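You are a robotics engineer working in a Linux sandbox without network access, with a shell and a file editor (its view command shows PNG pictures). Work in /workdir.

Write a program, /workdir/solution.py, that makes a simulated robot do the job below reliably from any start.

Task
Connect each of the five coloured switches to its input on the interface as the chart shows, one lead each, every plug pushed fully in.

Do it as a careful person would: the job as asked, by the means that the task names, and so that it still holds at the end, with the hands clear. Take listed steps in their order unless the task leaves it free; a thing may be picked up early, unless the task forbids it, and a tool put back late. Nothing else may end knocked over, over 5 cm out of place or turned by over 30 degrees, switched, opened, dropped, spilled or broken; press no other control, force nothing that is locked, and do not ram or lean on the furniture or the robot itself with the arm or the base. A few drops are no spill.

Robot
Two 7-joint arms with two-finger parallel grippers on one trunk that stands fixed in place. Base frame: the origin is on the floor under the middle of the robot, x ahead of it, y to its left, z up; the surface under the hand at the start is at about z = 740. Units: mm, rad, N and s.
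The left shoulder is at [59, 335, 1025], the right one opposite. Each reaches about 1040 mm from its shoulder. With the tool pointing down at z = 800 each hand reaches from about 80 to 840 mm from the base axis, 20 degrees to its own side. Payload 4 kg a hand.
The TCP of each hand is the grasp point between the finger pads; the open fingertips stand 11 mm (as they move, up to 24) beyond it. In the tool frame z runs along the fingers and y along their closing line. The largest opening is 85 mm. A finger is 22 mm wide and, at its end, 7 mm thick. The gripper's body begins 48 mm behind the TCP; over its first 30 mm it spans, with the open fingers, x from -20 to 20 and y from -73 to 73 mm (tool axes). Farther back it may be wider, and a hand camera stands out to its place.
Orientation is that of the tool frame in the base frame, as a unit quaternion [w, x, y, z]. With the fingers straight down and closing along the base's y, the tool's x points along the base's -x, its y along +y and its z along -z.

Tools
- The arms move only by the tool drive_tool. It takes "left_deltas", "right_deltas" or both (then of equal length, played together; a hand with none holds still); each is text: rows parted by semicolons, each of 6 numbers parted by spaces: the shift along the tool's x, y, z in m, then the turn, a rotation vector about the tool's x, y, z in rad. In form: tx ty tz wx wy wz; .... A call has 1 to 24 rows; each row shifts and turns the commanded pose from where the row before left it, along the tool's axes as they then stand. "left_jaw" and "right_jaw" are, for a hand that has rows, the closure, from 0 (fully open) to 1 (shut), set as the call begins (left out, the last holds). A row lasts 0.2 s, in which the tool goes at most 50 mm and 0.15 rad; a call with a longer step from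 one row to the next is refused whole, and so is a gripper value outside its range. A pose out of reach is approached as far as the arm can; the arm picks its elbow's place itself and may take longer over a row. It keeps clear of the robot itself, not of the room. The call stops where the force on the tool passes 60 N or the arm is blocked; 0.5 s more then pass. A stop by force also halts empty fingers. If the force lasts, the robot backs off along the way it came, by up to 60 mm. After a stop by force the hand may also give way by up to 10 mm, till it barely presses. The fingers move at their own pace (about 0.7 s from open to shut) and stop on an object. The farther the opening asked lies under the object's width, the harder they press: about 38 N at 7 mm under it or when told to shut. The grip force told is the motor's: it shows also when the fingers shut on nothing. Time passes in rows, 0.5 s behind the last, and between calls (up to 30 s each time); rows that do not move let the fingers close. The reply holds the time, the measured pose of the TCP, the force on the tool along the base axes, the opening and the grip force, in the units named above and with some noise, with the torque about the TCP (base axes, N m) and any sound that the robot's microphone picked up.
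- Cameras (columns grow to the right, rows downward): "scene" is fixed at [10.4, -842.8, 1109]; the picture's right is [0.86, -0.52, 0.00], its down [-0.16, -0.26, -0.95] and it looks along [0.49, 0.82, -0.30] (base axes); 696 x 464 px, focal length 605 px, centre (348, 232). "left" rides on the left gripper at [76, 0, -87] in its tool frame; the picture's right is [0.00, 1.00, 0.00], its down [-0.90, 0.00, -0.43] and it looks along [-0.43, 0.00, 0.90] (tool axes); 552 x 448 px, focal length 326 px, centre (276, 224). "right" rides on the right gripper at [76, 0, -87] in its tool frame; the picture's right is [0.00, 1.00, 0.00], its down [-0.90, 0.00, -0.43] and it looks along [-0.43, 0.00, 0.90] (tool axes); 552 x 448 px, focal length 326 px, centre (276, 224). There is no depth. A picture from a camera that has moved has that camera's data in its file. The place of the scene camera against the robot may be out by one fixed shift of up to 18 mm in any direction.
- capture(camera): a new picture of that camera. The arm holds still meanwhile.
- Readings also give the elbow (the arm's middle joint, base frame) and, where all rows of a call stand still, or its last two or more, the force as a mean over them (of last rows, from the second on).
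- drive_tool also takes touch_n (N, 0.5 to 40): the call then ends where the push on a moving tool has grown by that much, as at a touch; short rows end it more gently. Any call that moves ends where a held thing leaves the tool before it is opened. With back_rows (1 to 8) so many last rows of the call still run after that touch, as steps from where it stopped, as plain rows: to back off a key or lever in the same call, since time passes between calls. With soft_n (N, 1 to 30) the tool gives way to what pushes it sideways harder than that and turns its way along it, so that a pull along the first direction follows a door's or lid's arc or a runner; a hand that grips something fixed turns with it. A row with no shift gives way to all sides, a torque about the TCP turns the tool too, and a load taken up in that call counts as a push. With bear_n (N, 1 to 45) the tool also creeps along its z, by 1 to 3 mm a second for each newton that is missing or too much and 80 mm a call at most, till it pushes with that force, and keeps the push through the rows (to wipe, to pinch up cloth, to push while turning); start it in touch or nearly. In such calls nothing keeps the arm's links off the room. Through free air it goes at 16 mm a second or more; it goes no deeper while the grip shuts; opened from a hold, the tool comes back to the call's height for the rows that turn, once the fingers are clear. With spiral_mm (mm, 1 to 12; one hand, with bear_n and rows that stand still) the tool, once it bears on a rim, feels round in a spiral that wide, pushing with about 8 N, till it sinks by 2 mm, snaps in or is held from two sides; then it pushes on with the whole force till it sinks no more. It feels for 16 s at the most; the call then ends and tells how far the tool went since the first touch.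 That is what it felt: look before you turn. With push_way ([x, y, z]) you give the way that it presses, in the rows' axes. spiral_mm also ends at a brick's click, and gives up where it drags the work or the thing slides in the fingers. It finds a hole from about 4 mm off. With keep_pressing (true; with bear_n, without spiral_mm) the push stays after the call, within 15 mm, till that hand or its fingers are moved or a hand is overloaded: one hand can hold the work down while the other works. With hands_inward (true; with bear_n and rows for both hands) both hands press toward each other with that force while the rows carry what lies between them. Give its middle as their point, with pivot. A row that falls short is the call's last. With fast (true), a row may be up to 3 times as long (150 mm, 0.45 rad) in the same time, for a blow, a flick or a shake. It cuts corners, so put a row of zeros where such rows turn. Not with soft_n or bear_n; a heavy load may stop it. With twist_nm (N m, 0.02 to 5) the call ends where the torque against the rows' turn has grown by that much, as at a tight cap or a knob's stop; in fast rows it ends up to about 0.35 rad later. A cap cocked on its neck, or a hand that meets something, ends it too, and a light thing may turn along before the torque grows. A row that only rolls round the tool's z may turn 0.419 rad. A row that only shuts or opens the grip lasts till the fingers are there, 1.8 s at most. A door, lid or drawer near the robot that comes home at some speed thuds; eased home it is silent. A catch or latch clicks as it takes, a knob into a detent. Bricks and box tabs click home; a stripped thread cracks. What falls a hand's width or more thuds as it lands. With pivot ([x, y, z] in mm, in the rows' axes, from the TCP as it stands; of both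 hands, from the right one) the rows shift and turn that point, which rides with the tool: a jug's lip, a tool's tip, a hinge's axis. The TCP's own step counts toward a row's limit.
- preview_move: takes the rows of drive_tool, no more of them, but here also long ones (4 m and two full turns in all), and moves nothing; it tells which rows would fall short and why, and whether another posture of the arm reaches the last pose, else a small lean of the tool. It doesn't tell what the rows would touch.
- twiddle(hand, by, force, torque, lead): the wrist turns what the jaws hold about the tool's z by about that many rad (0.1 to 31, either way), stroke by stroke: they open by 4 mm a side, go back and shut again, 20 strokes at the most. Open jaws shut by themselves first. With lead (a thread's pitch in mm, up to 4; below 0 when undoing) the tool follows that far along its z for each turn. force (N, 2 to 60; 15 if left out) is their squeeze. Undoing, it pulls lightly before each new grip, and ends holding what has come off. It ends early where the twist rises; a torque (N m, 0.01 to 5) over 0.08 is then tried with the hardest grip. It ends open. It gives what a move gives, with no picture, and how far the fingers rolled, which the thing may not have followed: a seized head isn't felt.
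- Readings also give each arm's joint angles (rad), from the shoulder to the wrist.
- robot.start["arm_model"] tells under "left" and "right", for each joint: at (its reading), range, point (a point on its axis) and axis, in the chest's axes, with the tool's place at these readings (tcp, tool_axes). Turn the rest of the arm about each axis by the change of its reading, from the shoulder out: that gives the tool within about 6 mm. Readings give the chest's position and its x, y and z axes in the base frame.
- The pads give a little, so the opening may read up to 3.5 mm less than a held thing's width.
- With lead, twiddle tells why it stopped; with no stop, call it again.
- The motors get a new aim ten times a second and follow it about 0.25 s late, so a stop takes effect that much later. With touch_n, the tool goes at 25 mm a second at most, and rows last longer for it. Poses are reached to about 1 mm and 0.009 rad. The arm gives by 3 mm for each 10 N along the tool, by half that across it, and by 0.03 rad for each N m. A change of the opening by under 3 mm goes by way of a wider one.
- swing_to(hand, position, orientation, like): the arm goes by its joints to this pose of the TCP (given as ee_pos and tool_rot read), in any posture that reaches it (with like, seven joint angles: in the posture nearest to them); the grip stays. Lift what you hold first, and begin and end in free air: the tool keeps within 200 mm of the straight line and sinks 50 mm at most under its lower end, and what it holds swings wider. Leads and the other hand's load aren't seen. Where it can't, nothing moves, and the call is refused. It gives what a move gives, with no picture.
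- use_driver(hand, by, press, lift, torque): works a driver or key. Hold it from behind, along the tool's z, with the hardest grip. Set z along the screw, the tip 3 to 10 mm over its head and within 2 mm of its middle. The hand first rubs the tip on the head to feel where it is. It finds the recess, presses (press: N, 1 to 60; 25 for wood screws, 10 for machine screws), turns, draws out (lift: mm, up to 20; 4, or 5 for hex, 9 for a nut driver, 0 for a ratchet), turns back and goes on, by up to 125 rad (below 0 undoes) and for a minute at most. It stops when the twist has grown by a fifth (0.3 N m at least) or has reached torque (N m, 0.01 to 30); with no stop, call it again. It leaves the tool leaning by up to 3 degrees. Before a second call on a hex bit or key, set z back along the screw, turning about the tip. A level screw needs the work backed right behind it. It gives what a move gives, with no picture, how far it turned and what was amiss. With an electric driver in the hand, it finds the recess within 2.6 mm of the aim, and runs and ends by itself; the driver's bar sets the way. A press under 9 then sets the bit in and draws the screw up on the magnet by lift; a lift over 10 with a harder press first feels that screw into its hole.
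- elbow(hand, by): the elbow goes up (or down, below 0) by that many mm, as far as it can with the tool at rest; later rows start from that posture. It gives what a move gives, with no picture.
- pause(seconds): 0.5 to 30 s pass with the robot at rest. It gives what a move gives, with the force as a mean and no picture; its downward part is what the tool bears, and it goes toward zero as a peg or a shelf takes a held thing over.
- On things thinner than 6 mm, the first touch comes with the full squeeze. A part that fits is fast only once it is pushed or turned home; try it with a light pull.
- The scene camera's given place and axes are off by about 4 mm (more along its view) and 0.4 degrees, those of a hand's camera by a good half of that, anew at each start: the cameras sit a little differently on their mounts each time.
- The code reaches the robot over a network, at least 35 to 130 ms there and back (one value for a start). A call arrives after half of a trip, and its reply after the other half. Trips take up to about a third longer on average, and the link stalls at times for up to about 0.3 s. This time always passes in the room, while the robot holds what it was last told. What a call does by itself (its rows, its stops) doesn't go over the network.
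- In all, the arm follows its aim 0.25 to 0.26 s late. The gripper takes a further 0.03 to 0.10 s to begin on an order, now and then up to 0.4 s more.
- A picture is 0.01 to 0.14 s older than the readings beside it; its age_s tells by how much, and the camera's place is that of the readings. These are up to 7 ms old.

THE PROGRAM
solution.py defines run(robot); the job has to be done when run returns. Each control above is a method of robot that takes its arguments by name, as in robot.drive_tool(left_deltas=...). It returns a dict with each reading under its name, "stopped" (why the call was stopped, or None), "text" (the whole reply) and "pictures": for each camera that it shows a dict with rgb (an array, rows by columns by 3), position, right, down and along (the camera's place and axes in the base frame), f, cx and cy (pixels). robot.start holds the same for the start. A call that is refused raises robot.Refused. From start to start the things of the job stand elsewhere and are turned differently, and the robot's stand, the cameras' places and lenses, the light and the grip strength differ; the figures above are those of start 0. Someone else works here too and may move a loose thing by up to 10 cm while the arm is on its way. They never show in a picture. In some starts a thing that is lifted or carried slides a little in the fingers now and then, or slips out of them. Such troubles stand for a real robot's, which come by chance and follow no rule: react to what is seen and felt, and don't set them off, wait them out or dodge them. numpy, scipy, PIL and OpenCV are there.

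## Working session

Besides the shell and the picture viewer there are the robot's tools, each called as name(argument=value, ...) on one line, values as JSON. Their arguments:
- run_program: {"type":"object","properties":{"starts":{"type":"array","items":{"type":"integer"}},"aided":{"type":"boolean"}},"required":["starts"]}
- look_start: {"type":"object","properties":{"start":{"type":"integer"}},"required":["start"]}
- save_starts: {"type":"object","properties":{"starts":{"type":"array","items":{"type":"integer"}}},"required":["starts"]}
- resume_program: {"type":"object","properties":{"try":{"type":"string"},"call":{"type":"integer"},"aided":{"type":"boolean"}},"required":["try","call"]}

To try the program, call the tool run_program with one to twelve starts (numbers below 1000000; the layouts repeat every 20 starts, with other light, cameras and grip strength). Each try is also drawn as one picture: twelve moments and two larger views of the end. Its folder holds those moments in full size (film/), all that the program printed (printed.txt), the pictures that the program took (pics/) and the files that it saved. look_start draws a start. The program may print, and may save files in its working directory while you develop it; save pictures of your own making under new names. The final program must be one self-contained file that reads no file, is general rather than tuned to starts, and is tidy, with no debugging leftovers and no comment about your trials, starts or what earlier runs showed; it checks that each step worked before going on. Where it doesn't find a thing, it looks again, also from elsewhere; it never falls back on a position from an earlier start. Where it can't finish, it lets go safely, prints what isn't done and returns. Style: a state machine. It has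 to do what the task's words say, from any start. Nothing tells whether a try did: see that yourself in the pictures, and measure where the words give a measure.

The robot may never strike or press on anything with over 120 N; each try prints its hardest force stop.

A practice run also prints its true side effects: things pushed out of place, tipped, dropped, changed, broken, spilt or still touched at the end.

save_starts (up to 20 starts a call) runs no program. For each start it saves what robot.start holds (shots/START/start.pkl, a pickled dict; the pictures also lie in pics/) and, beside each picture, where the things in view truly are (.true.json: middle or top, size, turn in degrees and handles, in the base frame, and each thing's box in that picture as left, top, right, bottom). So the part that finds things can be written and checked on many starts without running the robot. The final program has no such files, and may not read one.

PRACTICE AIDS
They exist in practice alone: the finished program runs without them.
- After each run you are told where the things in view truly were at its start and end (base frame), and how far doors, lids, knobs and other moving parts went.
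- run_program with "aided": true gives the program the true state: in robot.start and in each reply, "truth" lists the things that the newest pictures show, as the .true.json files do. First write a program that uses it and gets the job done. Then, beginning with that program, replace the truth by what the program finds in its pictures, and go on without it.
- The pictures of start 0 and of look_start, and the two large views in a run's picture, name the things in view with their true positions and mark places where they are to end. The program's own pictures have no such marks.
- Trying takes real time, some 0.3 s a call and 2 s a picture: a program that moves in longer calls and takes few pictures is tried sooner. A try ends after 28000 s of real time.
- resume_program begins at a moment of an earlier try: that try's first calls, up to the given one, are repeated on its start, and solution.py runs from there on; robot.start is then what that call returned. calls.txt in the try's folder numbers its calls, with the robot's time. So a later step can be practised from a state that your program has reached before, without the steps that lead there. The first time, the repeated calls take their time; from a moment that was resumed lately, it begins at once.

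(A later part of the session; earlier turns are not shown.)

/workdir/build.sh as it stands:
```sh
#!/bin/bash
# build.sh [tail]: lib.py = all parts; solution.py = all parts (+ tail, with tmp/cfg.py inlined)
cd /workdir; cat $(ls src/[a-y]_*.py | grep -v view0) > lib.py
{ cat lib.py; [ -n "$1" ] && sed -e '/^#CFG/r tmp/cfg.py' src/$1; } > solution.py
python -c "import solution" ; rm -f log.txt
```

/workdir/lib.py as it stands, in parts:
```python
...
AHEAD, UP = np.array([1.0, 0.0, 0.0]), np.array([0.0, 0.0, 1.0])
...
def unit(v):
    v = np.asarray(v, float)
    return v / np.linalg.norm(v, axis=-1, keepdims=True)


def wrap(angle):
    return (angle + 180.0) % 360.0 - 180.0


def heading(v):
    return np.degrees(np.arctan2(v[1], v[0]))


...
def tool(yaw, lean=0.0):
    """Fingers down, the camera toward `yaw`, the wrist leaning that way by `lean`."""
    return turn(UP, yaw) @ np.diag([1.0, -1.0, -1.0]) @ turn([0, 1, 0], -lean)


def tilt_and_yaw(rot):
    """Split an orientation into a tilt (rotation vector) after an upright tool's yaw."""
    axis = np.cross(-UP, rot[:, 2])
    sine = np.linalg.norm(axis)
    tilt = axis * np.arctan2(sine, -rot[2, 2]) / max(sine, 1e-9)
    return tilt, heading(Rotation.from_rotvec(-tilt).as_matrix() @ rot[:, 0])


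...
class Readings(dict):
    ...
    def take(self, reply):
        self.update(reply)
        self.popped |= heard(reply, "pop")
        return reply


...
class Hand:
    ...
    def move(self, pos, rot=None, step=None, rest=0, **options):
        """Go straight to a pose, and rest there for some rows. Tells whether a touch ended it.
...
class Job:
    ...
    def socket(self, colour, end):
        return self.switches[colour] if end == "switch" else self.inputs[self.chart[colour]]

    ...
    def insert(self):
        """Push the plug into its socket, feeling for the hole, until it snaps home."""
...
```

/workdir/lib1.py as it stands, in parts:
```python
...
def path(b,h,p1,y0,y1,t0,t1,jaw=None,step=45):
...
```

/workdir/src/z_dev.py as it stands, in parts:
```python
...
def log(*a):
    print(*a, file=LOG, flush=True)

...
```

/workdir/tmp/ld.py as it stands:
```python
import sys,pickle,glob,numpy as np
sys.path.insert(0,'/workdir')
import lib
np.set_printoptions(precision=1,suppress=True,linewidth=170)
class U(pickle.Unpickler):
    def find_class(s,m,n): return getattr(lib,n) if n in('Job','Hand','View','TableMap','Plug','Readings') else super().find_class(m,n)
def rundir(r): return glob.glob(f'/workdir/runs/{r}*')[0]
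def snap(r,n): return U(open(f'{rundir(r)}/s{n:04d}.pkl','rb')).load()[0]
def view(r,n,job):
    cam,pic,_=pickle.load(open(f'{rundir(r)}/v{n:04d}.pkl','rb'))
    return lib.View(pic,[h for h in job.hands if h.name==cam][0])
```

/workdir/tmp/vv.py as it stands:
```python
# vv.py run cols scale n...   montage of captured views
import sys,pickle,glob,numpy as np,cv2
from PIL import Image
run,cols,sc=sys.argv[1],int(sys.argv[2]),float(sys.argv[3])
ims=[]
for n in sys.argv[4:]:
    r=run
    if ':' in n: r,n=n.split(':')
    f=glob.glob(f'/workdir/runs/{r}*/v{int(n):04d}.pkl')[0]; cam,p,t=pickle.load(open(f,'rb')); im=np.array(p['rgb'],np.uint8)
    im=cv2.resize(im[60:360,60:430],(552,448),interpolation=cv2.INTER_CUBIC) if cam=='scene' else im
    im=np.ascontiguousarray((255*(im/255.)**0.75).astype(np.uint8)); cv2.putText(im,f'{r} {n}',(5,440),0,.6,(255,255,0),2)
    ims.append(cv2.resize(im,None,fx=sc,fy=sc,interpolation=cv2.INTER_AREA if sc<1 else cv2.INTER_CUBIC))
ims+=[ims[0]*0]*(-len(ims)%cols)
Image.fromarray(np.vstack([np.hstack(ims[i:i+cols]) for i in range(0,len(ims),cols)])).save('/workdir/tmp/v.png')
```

View /workdir/tmp/v.png

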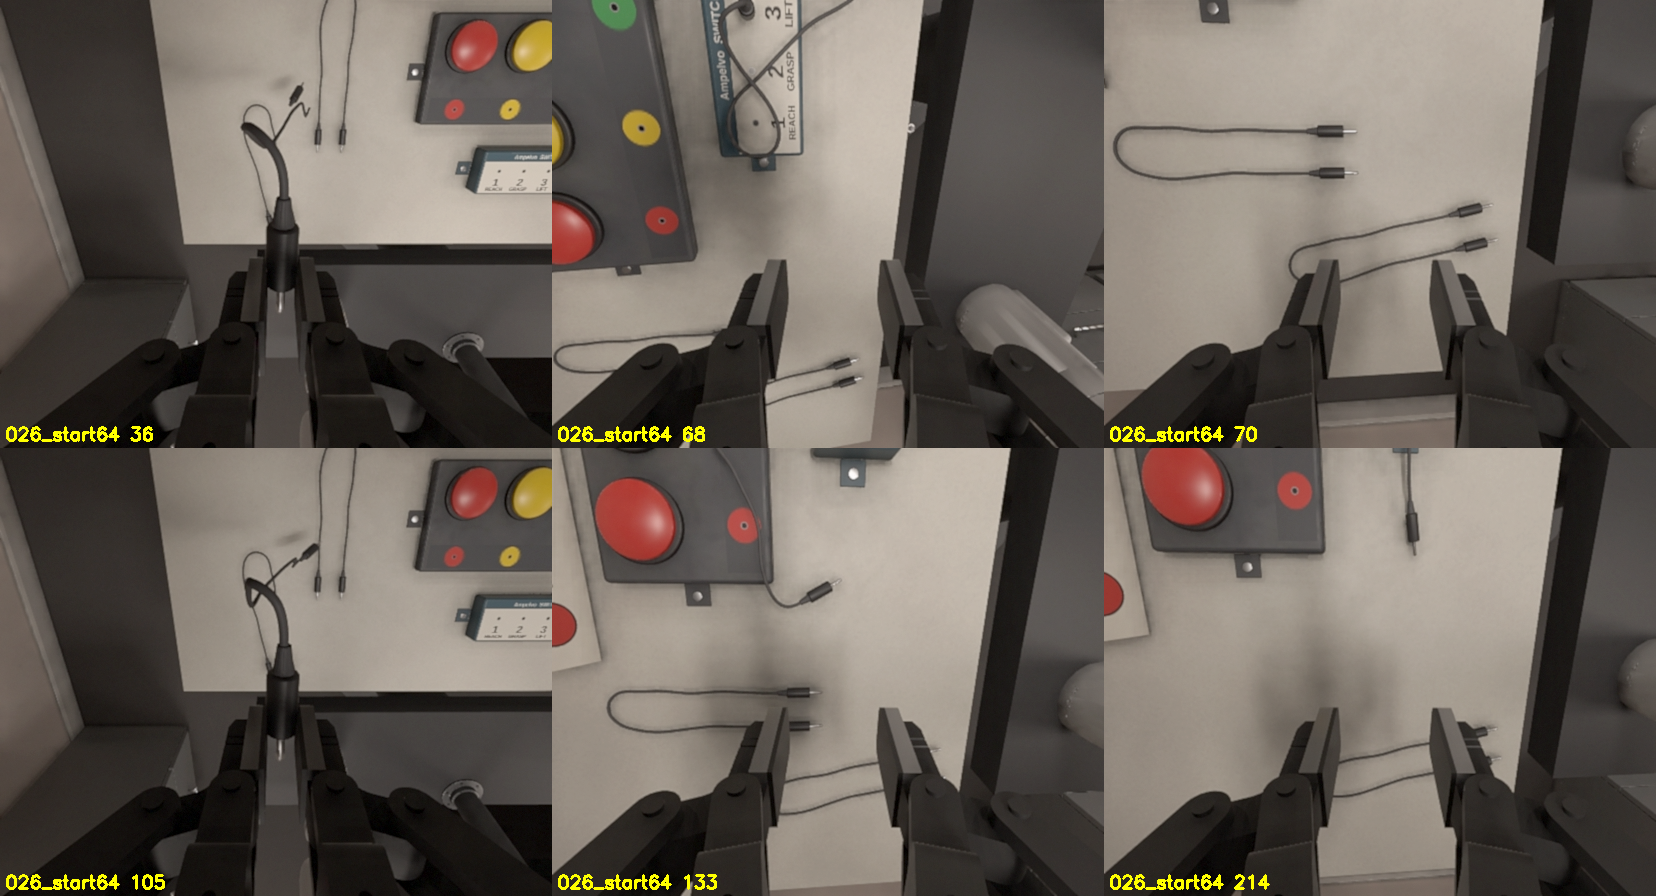

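```bash
cd /workdir && python tmp/vv.py 026_start64 3 1 49 51 118 197 199 286; ls runs/026_start64/film runs/026_start64 | head -30; sed -n 30,45p runs/026_start64/calls.txt | cut -c1-200; nproc; uptime
```

```text
runs/026_start64:
calls.txt
film
film.png
log.txt
pics
printed.txt
s0000.pkl
s0017.pkl
s0019.pkl
s0021.pkl
s0023.pkl
s0033.pkl
s0039.pkl
s0046.pkl
s0052.pkl
s0055.pkl
s0064.pkl
s0070.pkl
s0072.pkl
s0077.pkl
s0078.pkl
s0088.pkl
s0090.pkl
s0092.pkl
s0102.pkl
s0108.pkl
s0115.pkl
s0119.pkl
s0122.pkl
30 49.9 s drive_tool
31 50.7 s drive_tool
32 51.9 s drive_tool
33 53.6 s drive_tool
34 56.0 s drive_tool
35 58.5 s drive_tool
36 58.6 s capture
37 62.7 s drive_tool
38 63.6 s drive_tool
39 66.6 s drive_tool
40 68.8 s drive_tool
41 70.9 s drive_tool
42 72.3 s drive_tool
43 73.1 s drive_tool
44 74.3 s drive_tool
45 75.6 s drive_tool
2
 00:33:21 up  8:08,  0 users,  load average: 0.21, 0.22, 0.12
```

View /workdir/tmp/v.png

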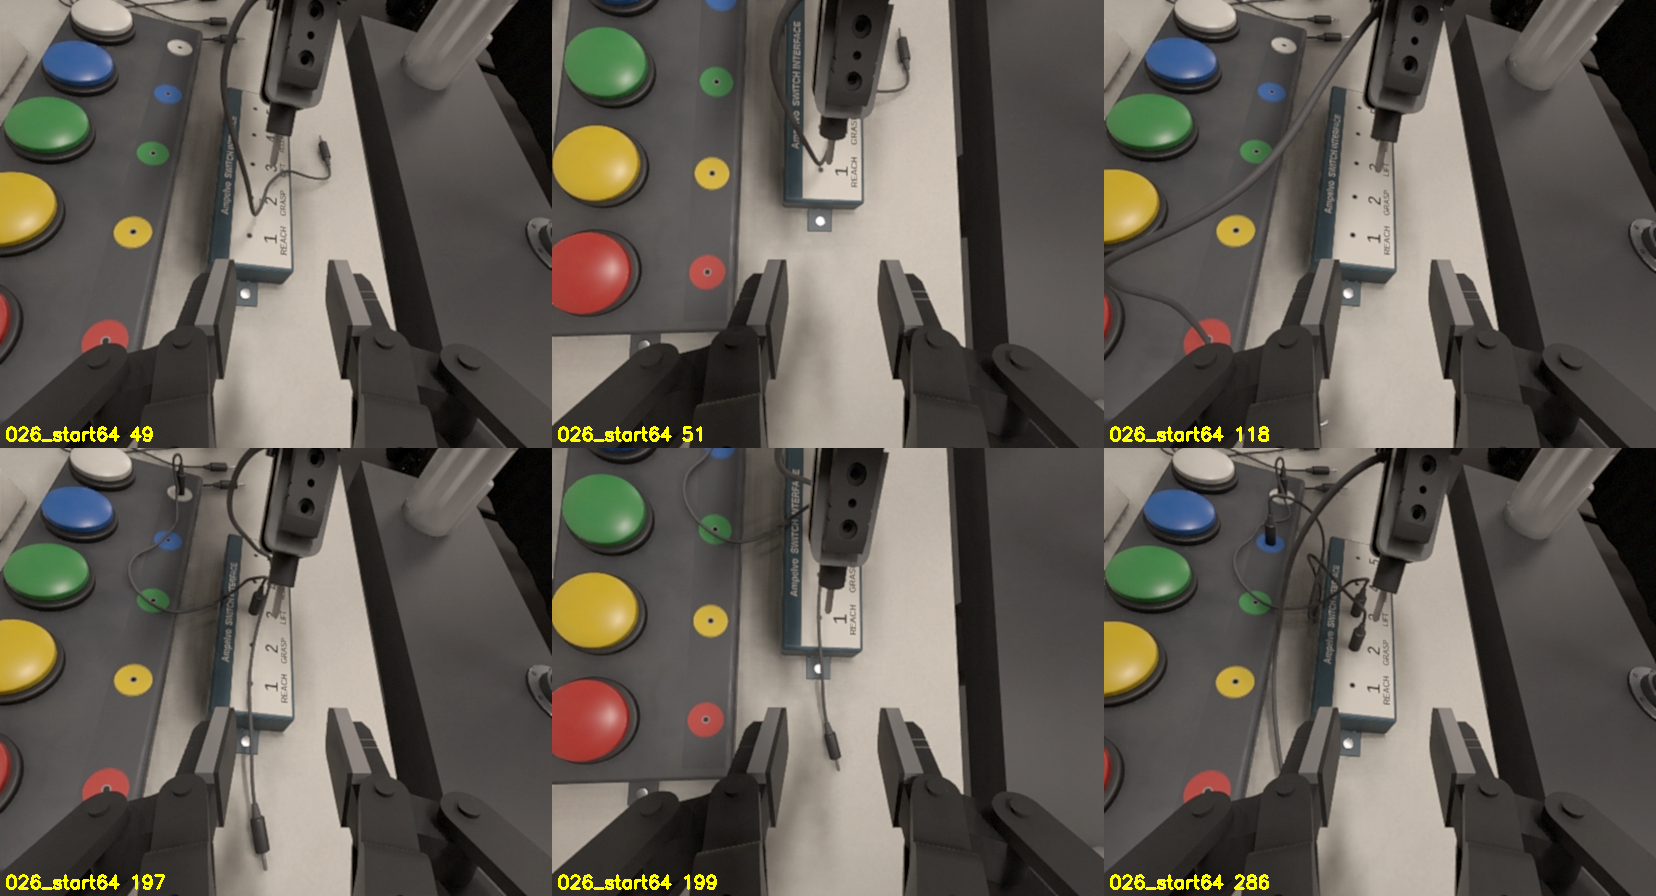

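```bash
cd /workdir && cat > tmp/land.py <<'E'
import sys,re; sys.path.insert(0,'/workdir/tmp')
from ld import *
from lib import *
for r in sys.argv[1:]:
  L=[l.split() for l in open(rundir(r)+'/log.txt') if l.startswith('==')]
  out=[]; fresh=False
  for a,b in zip(L,L[1:]):
    if a[1]=='lay_out': fresh=True
    if a[1]=='find_other_end' and fresh:
        fresh=False
        if b[1] in('clear_socket','pick'):
            j=snap(r,int(b[2][1:])); s=j.socket(j.colour,'input'); way=unit((s-[20,0,0]-j.spot)*[1,1,0]); d=j.plug.face-j.spot
            out.append(f"{j.colour[0]}({np.linalg.norm((s-j.spot)[:2]):.0f}) {d@way:.0f},{d@np.cross(UP,way):.0f},{wrap(heading(-j.plug.axis)-heading(way)):.0f}°")
        else: out.append('LOST')
  print(r,' | '.join(out))
E
python tmp/land.py 012 013 015_start22 015_start37 017 020 024_start57 026_start64
```

```text
012 w(250) 30,25,68° | b(240) 30,9,18° | g(240) 32,7,15° | y(240) 48,3,-13° | r(240) 53,-8,-13°
013 w(247) 31,5,-7° | b(240) 36,-3,15° | g(240) 59,-8,12°
015_start22 w(250) 30,0,29° | b(240) 31,11,17° | g(240) 80,-19,13° | y(231) 32,-16,8° | r(240) 33,-18,4°
015_start37 w(233) 37,-15,68° | b(240) 56,-2,27° | g(240) 76,-15,9° | y(202) 15,-2,-29° | LOST | LOST | r(190) 185,88,121°
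017 
020 b(240) 39,-13,23°
024_start57 w(233) 89,-168,109° | b(240) 35,15,44° | g(240) 30,15,12° | y(202) 33,-9,9° | y(301) 62,-40,-44° | y(280) 39,27,-100°
026_start64 LOST | w(251) 30,0,128° | b(241) 76,-21,18° | g(242) 49,-9,32° | y(241) 59,25,-13° | r(243) 40,3,-25°
```

```bash
cd /workdir && cat > tmp/cfg.py <<'E'
def hook(job,name,spy):
    return False
def exp(job,spy):
    L,R=job.hands
    def sw(h,pos,rot):
        pos=np.array(pos,float)
        swing=heading(pos - h.shoulder); roll=wrap(tilt_and_yaw(rot)[1]-swing)
        try:
            r=h.readings.take(spy.swing_to(hand=h.name, position=pos.tolist(), orientation=np.roll(Rotation.from_matrix(rot).as_quat(), 1).tolist(),
                like=[float(q) for q in (-h.side*np.radians(swing), 0.4, 0, 1.6, 0, 1.2, -h.side*np.radians(roll))]))
            h.aim=h.sent=h.pose; return True
        except spy.Refused as e:
            log('refused', pos, e); return False
    sw(L,[450,400,1040],tool(-90)); sw(R,[450,-400,1040],tool(90))
    if abs(spy.start['left_ee_pos'][0]-534.5)>25 or spy.start['left_ee_pos'][1]<440: return
    log('pure roll, fast'); L.move(L.aim[0],tool(0)); L.move(L.aim[0],tool(90)); L.move(L.aim[0],tool(-90))
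    log('pure roll, plain 0.4 rad rows')
    for d in (1,-1):
        L.readings.take(spy.drive_tool(left_deltas='; '.join([f'0 0 0 0 0 {-0.39*d}']*8))); L.aim=L.sent=L.pose
    log('pure roll, plain 0.12 rad rows')
    L.move(L.aim[0],tool(0),step=30); L.move(L.aim[0],tool(-90),step=30)
    log('swings')
    sw(L,[480,60,970],tool(0)); sw(L,[450,400,1020],tool(-90)); sw(L,[400,100,970],tool(180)); sw(L,[450,400,1020],tool(-90))
E
./build.sh z_dev.py
```

```text
(no output)
```

run_program(starts=[9,13,4,19,8], aided=true)

```text
start 9: the program ran to its end; ended at 57 s after 13 calls; force stops 0; side effects: none; picture: runs/027_start9/film.png
truly, at the start (base frame, mm): jack lead middle [518.0, 579.0, 742.0]; jack plug middle [399.0, 566.0, 746.0], turned 96.0 degrees; jack plug middle [410.0, 527.0, 746.0], turned 70.0 degrees; jack lead middle [494.0, 330.0, 742.0]; jack plug middle [376.0, 351.0, 746.0], turned 79.0 degrees; jack plug middle [376.0, 311.0, 746.0], turned 56.0 degrees; jack lead middle [558.0, 330.0, 744.0]; jack plug middle [461.0, 287.0, 746.0], turned 91.0 degrees; jack plug middle [470.0, 248.0, 746.0], turned 84.0 degrees; jack lead middle [511.0, -225.0, 742.0]; jack plug middle [395.0, -195.0, 746.0], turned 75.0 degrees; jack plug middle [392.0, -235.0, 746.0], turned 50.0 degrees; jack lead middle [662.0, -290.0, 742.0]; jack plug middle [545.0, -267.0, 746.0], turned 78.0 degrees; jack plug middle [544.0, -307.0, 746.0], turned 53.0 degrees; red access switch middle [642.0, 250.0, 780.0], slid to -0.0 (shut 0.0, open 3.0)
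truly, at the end (base frame, mm): jack lead middle [518.0, 579.0, 742.0]; jack plug middle [399.0, 566.0, 746.0], turned 96.0 degrees; jack plug middle [410.0, 527.0, 746.0], turned 70.0 degrees; jack lead middle [494.0, 330.0, 742.0]; jack plug middle [376.0, 351.0, 746.0], turned 79.0 degrees; jack plug middle [376.0, 311.0, 746.0], turned 56.0 degrees; jack lead middle [558.0, 330.0, 744.0]; jack plug middle [461.0, 287.0, 746.0], turned 91.0 degrees; jack plug middle [470.0, 248.0, 746.0], turned 84.0 degrees; jack lead middle [511.0, -225.0, 742.0]; jack plug middle [395.0, -195.0, 746.0], turned 75.0 degrees; jack plug middle [392.0, -235.0, 746.0], turned 50.0 degrees; jack lead middle [662.0, -290.0, 742.0]; jack plug middle [545.0, -267.0, 746.0], turned 78.0 degrees; jack plug middle [544.0, -307.0, 746.0], turned 53.0 degrees; red access switch middle [642.0, 250.0, 780.0], slid to -0.0 (shut 0.0, open 3.0)
truly, parts that move: red access switch slides from 0 (shut) to 3 (open) mm: -0 at the start, -0 to -0 on the way, -0 at the end; green access switch slides from 0 (shut) to 3 (open) mm: -0 at the start, -0 to -0 on the way, -0 at the end
not done: the red lead's input plug is not fully in; the red lead's switch plug is not fully in; the yellow lead's input plug is not fully in; the yellow lead's switch plug is not fully in; the green lead's input plug is not fully in; the green lead's switch plug is not fully in; the blue lead's input plug is not fully in; the blue lead's switch plug is not fully in; the white lead's input plug is not fully in; the white lead's switch plug is not fully in
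seated 0 calls 13 real 68

start 13: the program ran to its end; ended at 8 s after 2 calls; force stops 0; side effects: none; picture: runs/027_start13/film.png
truly, at the start (base frame, mm): jack lead middle [537.0, 512.0, 743.0]; jack plug middle [425.0, 470.0, 746.0], turned 106.0 degrees; jack plug middle [447.0, 436.0, 746.0], turned 173.0 degrees; jack lead middle [456.0, 430.0, 742.0]; jack plug middle [337.0, 418.0, 746.0], turned 97.0 degrees; jack plug middle [348.0, 380.0, 746.0], turned 80.0 degrees; jack lead middle [451.0, 294.0, 742.0]; jack plug middle [336.0, 316.0, 746.0], turned 75.0 degrees; jack plug middle [331.0, 277.0, 746.0], turned 60.0 degrees; jack lead middle [363.0, -155.0, 742.0]; jack plug middle [254.0, -104.0, 746.0], turned 89.0 degrees; jack plug middle [263.0, -143.0, 746.0], turned 85.0 degrees; jack lead middle [415.0, -348.0, 742.0]; jack plug middle [299.0, -376.0, 746.0], turned 103.0 degrees; jack plug middle [315.0, -413.0, 746.0], turned 78.0 degrees; white access switch middle [542.0, -140.0, 780.0], slid to -0.0 (shut 0.0, open 3.0)
truly, at the end (base frame, mm): jack lead middle [537.0, 512.0, 743.0]; jack plug middle [425.0, 470.0, 746.0], turned 106.0 degrees; jack plug middle [447.0, 436.0, 746.0], turned 173.0 degrees; jack lead middle [456.0, 430.0, 742.0]; jack plug middle [337.0, 418.0, 746.0], turned 97.0 degrees; jack plug middle [348.0, 380.0, 746.0], turned 80.0 degrees; jack lead middle [451.0, 294.0, 742.0]; jack plug middle [336.0, 316.0, 746.0], turned 75.0 degrees; jack plug middle [331.0, 277.0, 746.0], turned 60.0 degrees; jack lead middle [363.0, -155.0, 742.0]; jack plug middle [254.0, -104.0, 746.0], turned 89.0 degrees; jack plug middle [263.0, -143.0, 746.0], turned 85.0 degrees; jack lead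 middle [415.0, -348.0, 742.0]; jack plug middle [299.0, -376.0, 746.0], turned 103.0 degrees; jack plug middle [315.0, -413.0, 746.0], turned 78.0 degrees; red access switch middle [542.0, 200.0, 780.0], slid to -0.0 (shut 0.0, open 3.0)
truly, parts that move: white access switch slides from 0 (shut) to 3 (open) mm: -0 at the start, -0 to -0 on the way, -0 at the end; red access switch slides from 0 (shut) to 3 (open) mm: -0 at the start, -0 to -0 on the way, -0 at the end
not done: the red lead's input plug is not fully in; the red lead's switch plug is not fully in; the yellow lead's input plug is not fully in; the yellow lead's switch plug is not fully in; the green lead's input plug is not fully in; the green lead's switch plug is not fully in; the blue lead's input plug is not fully in; the blue lead's switch plug is not fully in; the white lead's input plug is not fully in; the white lead's switch plug is not fully in
seated 0 calls 2 real 9

start 4: the program ran to its end; ended at 10 s after 2 calls; force stops 0; side effects: none; picture: runs/027_start4/film.png
truly, at the start (base frame, mm): jack lead middle [378.0, 440.0, 742.0]; jack plug middle [259.0, 433.0, 746.0], turned 93.0 degrees; jack plug middle [268.0, 394.0, 746.0], turned 67.0 degrees; jack lead middle [529.0, 333.0, 742.0]; jack plug middle [411.0, 354.0, 746.0], turned 80.0 degrees; jack plug middle [411.0, 314.0, 746.0], turned 54.0 degrees; jack lead middle [435.0, 214.0, 743.0]; jack plug middle [385.0, 181.0, 746.0], turned 41.0 degrees; jack plug middle [363.0, 147.0, 746.0], turned 22.0 degrees; jack lead middle [522.0, -266.0, 744.0]; jack plug middle [400.0, -265.0, 746.0], turned 104.0 degrees; jack plug middle [418.0, -301.0, 746.0], turned 107.0 degrees; jack lead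 middle [544.0, -307.0, 742.0]; jack plug middle [437.0, -360.0, 746.0], turned 116.0 degrees; jack plug middle [461.0, -392.0, 746.0], turned 90.0 degrees; blue access switch middle [542.0, -105.0, 780.0], slid to -0.0 (shut 0.0, open 3.0)
truly, at the end (base frame, mm): jack lead middle [378.0, 440.0, 742.0]; jack plug middle [259.0, 433.0, 746.0], turned 93.0 degrees; jack plug middle [268.0, 394.0, 746.0], turned 67.0 degrees; jack lead middle [529.0, 333.0, 742.0]; jack plug middle [411.0, 354.0, 746.0], turned 80.0 degrees; jack plug middle [411.0, 314.0, 746.0], turned 54.0 degrees; jack lead middle [435.0, 214.0, 743.0]; jack plug middle [385.0, 181.0, 746.0], turned 41.0 degrees; jack plug middle [363.0, 147.0, 746.0], turned 22.0 degrees; jack lead middle [522.0, -266.0, 744.0]; jack plug middle [400.0, -265.0, 746.0], turned 104.0 degrees; jack plug middle [418.0, -301.0, 746.0], turned 107.0 degrees; jack lead middle [544.0, -307.0, 742.0]; jack plug middle [437.0, -360.0, 746.0], turned 116.0 degrees; jack plug middle [461.0, -392.0, 746.0], turned 90.0 degrees; white access switch middle [542.0, -190.0, 780.0], slid to -0.0 (shut 0.0, open 3.0)
truly, parts that move: blue access switch slides from 0 (shut) to 3 (open) mm: -0 at the start, -0 to -0 on the way, -0 at the end; white access switch slides from 0 (shut) to 3 (open) mm: -0 at the start, -0 to -0 on the way, -0 at the end
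not done: the red lead's input plug is not fully in; the red lead's switch plug is not fully in; the yellow lead's input plug is not fully in; the yellow lead's switch plug is not fully in; the green lead's input plug is not fully in; the green lead's switch plug is not fully in; the blue lead's input plug is not fully in; the blue lead's switch plug is not fully in; the white lead's input plug is not fully in; the white lead's switch plug is not fully in
seated 0 calls 2 real 12

start 19: the program ran to its end; ended at 17 s after 2 calls; force stops 0; side effects: none; picture: runs/027_start19/film.png
truly, at the start (base frame, mm): jack lead middle [592.0, 388.0, 742.0]; jack plug middle [480.0, 429.0, 746.0], turned 69.0 degrees; jack plug middle [473.0, 390.0, 746.0], turned 44.0 degrees; jack lead middle [417.0, 261.0, 742.0]; jack plug middle [337.0, 350.0, 746.0], turned 41.0 degrees; jack plug middle [312.0, 318.0, 746.0], turned 15.0 degrees; jack lead middle [455.0, 190.0, 754.0]; jack plug middle [341.0, 220.0, 746.0], turned 83.0 degrees; jack plug middle [338.0, 180.0, 746.0], turned -40.0 degrees; jack lead middle [591.0, -375.0, 742.0]; jack plug middle [483.0, -324.0, 746.0], turned 64.0 degrees; jack plug middle [472.0, -362.0, 746.0], turned 39.0 degrees; jack lead middle [485.0, -428.0, 742.0]; jack plug middle [366.0, -417.0, 746.0], turned 84.0 degrees; jack plug middle [369.0, -457.0, 746.0], turned 59.0 degrees; white access switch middle [592.0, -190.0, 780.0], slid to -0.0 (shut 0.0, open 3.0)
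truly, at the end (base frame, mm): jack lead middle [592.0, 388.0, 742.0]; jack plug middle [480.0, 429.0, 746.0], turned 69.0 degrees; jack plug middle [473.0, 390.0, 746.0], turned 44.0 degrees; jack lead middle [417.0, 261.0, 742.0]; jack plug middle [337.0, 350.0, 746.0], turned 41.0 degrees; jack plug middle [312.0, 318.0, 746.0], turned 15.0 degrees; jack lead middle [455.0, 190.0, 754.0]; jack plug middle [341.0, 220.0, 746.0], turned 83.0 degrees; jack plug middle [338.0, 180.0, 746.0], turned -40.0 degrees; jack lead middle [591.0, -375.0, 742.0]; jack plug middle [483.0, -324.0, 746.0], turned 64.0 degrees; jack plug middle [472.0, -362.0, 746.0], turned 39.0 degrees; jack lead middle [485.0, -428.0, 742.0]; jack plug middle [366.0, -417.0, 746.0], turned 84.0 degrees; jack plug middle [369.0, -457.0, 746.0], turned 59.0 degrees; white access switch middle [592.0, -190.0, 780.0], slid to -0.0 (shut 0.0, open 3.0)
truly, parts that move: white access switch slides from 0 (shut) to 3 (open) mm: -0 at the start, -0 to -0 on the way, -0 at the end
not done: the red lead's input plug is not fully in; the red lead's switch plug is not fully in; the yellow lead's input plug is not fully in; the yellow lead's switch plug is not fully in; the green lead's input plug is not fully in; the green lead's switch plug is not fully in; the blue lead's input plug is not fully in; the blue lead's switch plug is not fully in; the white lead's input plug is not fully in; the white lead's switch plug is not fully in
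seated 0 calls 2 real 18

start 8: the program ran to its end; ended at 7 s after 2 calls; force stops 0; side effects: none; picture: runs/027_start8/film.png
truly, at the start (base frame, mm): jack lead middle [549.0, 322.0, 742.0]; jack plug middle [442.0, 374.0, 746.0], turned 64.0 degrees; jack plug middle [431.0, 335.0, 746.0], turned 38.0 degrees; jack lead middle [426.0, 174.0, 742.0]; jack plug middle [337.0, 253.0, 746.0], turned 48.0 degrees; jack plug middle [316.0, 219.0, 746.0], turned 29.0 degrees; jack lead middle [467.0, 134.0, 743.0]; jack plug middle [362.0, 168.0, 746.0], turned 53.0 degrees; jack plug middle [345.0, 132.0, 746.0], turned 42.0 degrees; jack lead middle [544.0, -453.0, 742.0]; jack plug middle [448.0, -383.0, 746.0], turned 53.0 degrees; jack plug middle [430.0, -419.0, 746.0], turned 28.0 degrees; jack lead middle [593.0, -562.0, 742.0]; jack plug middle [504.0, -482.0, 746.0], turned 47.0 degrees; jack plug middle [483.0, -516.0, 746.0], turned 22.0 degrees; red access switch middle [592.0, 50.0, 780.0], slid to -0.0 (shut 0.0, open 3.0)
truly, at the end (base frame, mm): jack lead middle [549.0, 322.0, 742.0]; jack plug middle [442.0, 374.0, 746.0], turned 64.0 degrees; jack plug middle [431.0, 335.0, 746.0], turned 38.0 degrees; jack lead middle [426.0, 174.0, 742.0]; jack plug middle [337.0, 253.0, 746.0], turned 48.0 degrees; jack plug middle [316.0, 219.0, 746.0], turned 29.0 degrees; jack lead middle [467.0, 134.0, 743.0]; jack plug middle [362.0, 168.0, 746.0], turned 53.0 degrees; jack plug middle [345.0, 132.0, 746.0], turned 42.0 degrees; jack lead middle [544.0, -453.0, 742.0]; jack plug middle [448.0, -383.0, 746.0], turned 53.0 degrees; jack plug middle [430.0, -419.0, 746.0], turned 28.0 degrees; jack lead middle [593.0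, -562.0, 742.0]; jack plug middle [504.0, -482.0, 746.0], turned 47.0 degrees; jack plug middle [483.0, -516.0, 746.0], turned 22.0 degrees; white access switch middle [592.0, -290.0, 780.0], slid to -0.0 (shut 0.0, open 3.0)
truly, parts that move: red access switch slides from 0 (shut) to 3 (open) mm: -0 at the start, -0 to -0 on the way, -0 at the end; white access switch slides from 0 (shut) to 3 (open) mm: -0 at the start, -0 to -0 on the way, -0 at the end
not done: the red lead's input plug is not fully in; the red lead's switch plug is not fully in; the yellow lead's input plug is not fully in; the yellow lead's switch plug is not fully in; the green lead's input plug is not fully in; the green lead's switch plug is not fully in; the blue lead's input plug is not fully in; the blue lead's switch plug is not fully in; the white lead's input plug is not fully in; the white lead's switch plug is not fully in
seated 0 calls 2 real 8
```

```bash
cd /workdir; for f in runs/027*/log.txt; do echo $f; cut -c1-300 $f; done
```

```text
runs/027_start13/log.txt
  [1] t5 l [ 449.9  399.4 1039.5] F [ 0.1  0.  -0.5] gap 85.0 0 q [-0.3  0.2 -0.1  1.6  0.   1.3  1.7]   
  [2] t8 r [ 450.  -400.2 1039.6] F [-0.2  0.2 -0.6] gap 85.0 0 q [-0.3  0.2 -0.1  1.6  0.   1.3  1.7]   
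runs/027_start19/log.txt
  [1] t14 l [ 450.   399.5 1040.4] F [0.3 0.5 0.2] gap 85.2 0 q [-0.2  0.2 -0.1  1.6  0.   1.3  1.7]   
  [2] t17 r [ 449.7 -399.8 1040.1] F [-0.4  0.5 -0.5] gap 85.3 0 q [-0.3  0.2 -0.1  1.6  0.   1.3  1.7]   
runs/027_start4/log.txt
  [1] t8 l [ 450.3  399.6 1039.8] F [-0.2  0.2  0.1] gap 85.2 0 q [-0.2  0.2 -0.1  1.6  0.   1.3  1.7]   
  [2] t10 r [ 449.5 -399.9 1039.8] F [-0.5 -0.1  0.5] gap 85.0 0 q [-0.3  0.2 -0.1  1.6  0.   1.3  1.7]   
runs/027_start8/log.txt
  [1] t3 l [ 449.9  400.2 1040.5] F [-0.3 -0.1  0.6] gap 85.3 0 q [-0.3  0.2 -0.1  1.6  0.   1.3  1.7]   
  [2] t7 r [ 450.2 -400.4 1039.7] F [ 0.5  0.9 -0.5] gap 85.0 0 q [-0.3  0.2 -0.1  1.6  0.   1.3  1.7]   
runs/027_start9/log.txt
  [1] t13 l [ 449.9  400.1 1040.1] F [-0.8  0.3  1. ] gap 85.0 0 q [-0.2  0.2 -0.1  1.6  0.   1.3  1.7]   
  [2] t16 r [ 450.  -400.2 1039.3] F [-0.3  0.1 -0.1] gap 85.3 0 q [-0.3  0.2 -0.1  1.6  0.   1.3  1.7]   
pure roll, fast
  [3] t18 l [ 450.2  400.  1039.7] F [-0.7  0.2 -0.1] gap 85.0 0 q [-0.1  0.2  0.1  1.6 -0.   1.3  0.2]   
  [4] t20 l [ 449.8  400.5 1040.2] F [ 0.8  0.5 -1.2] gap 85.0 0 q [ 0.1  0.2  0.4  1.6 -0.1  1.3 -1.3]   
  [5] t24 l [ 449.8  399.8 1039.6] F [0.4 0.4 0.1] gap 85.0 0 q [-0.7  0.3 -0.6  1.6  0.2  1.3  1.6]   
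pure roll, plain 0.4 rad rows
  [6] t27 l [ 450.1  399.7 1040.6] F [-0.2 -0.6 -0.8] gap 85.0 0 q [ 0.8  0.7  1.7  1.7 -0.7  1.6 -0.6]   
  [7] t30 l [ 450.3  400.4 1040.2] F [-0.9  0.3 -0.6] gap 85.0 0 q [-0.7  0.3 -0.6  1.6  0.2  1.3  1.6]   
pure roll, plain 0.12 rad rows
  [8] t33 l [ 449.9  399.9 1040.4] F [ 0.  -0.2  0.3] gap 85.0 0 q [-0.4  0.2 -0.3  1.6  0.1  1.3  0.1]   
  [9] t37 l [ 450.5  399.7 1040.3] F [ 0.2 -1.1  1.2] gap 85.0 0 q [-0.6  0.3 -0.6  1.6  0.2  1.3  1.6]   
swings
  [10] t44 l [480.   60.3 969.7] F [-0.2  0.6  0. ] gap 85.0 0 q [ 0.7  0.5  0.1  1.4 -0.1  1.2 -0.5]   
  [11] t51 l [ 449.9  400.2 1020.8] F [ 0.2  0.9 -0.4] gap 85.0 0 q [-0.3  0.2 -0.1  1.7  0.   1.2  1.7]   
  [12] t54 l [400.   99.9 969.5] F [-0.6 -0.7  0. ] gap 85.0 0 q [ 0.5  0.3 -0.1  1.7  0.   1.1  2.5]   
  [13] t57 l [ 449.5  400.2 1020.6] F [ 0.4 -0.7  0. ] gap 85.0 0 q [-0.3  0.2 -0.1  1.7  0.   1.2  1.7]   
```

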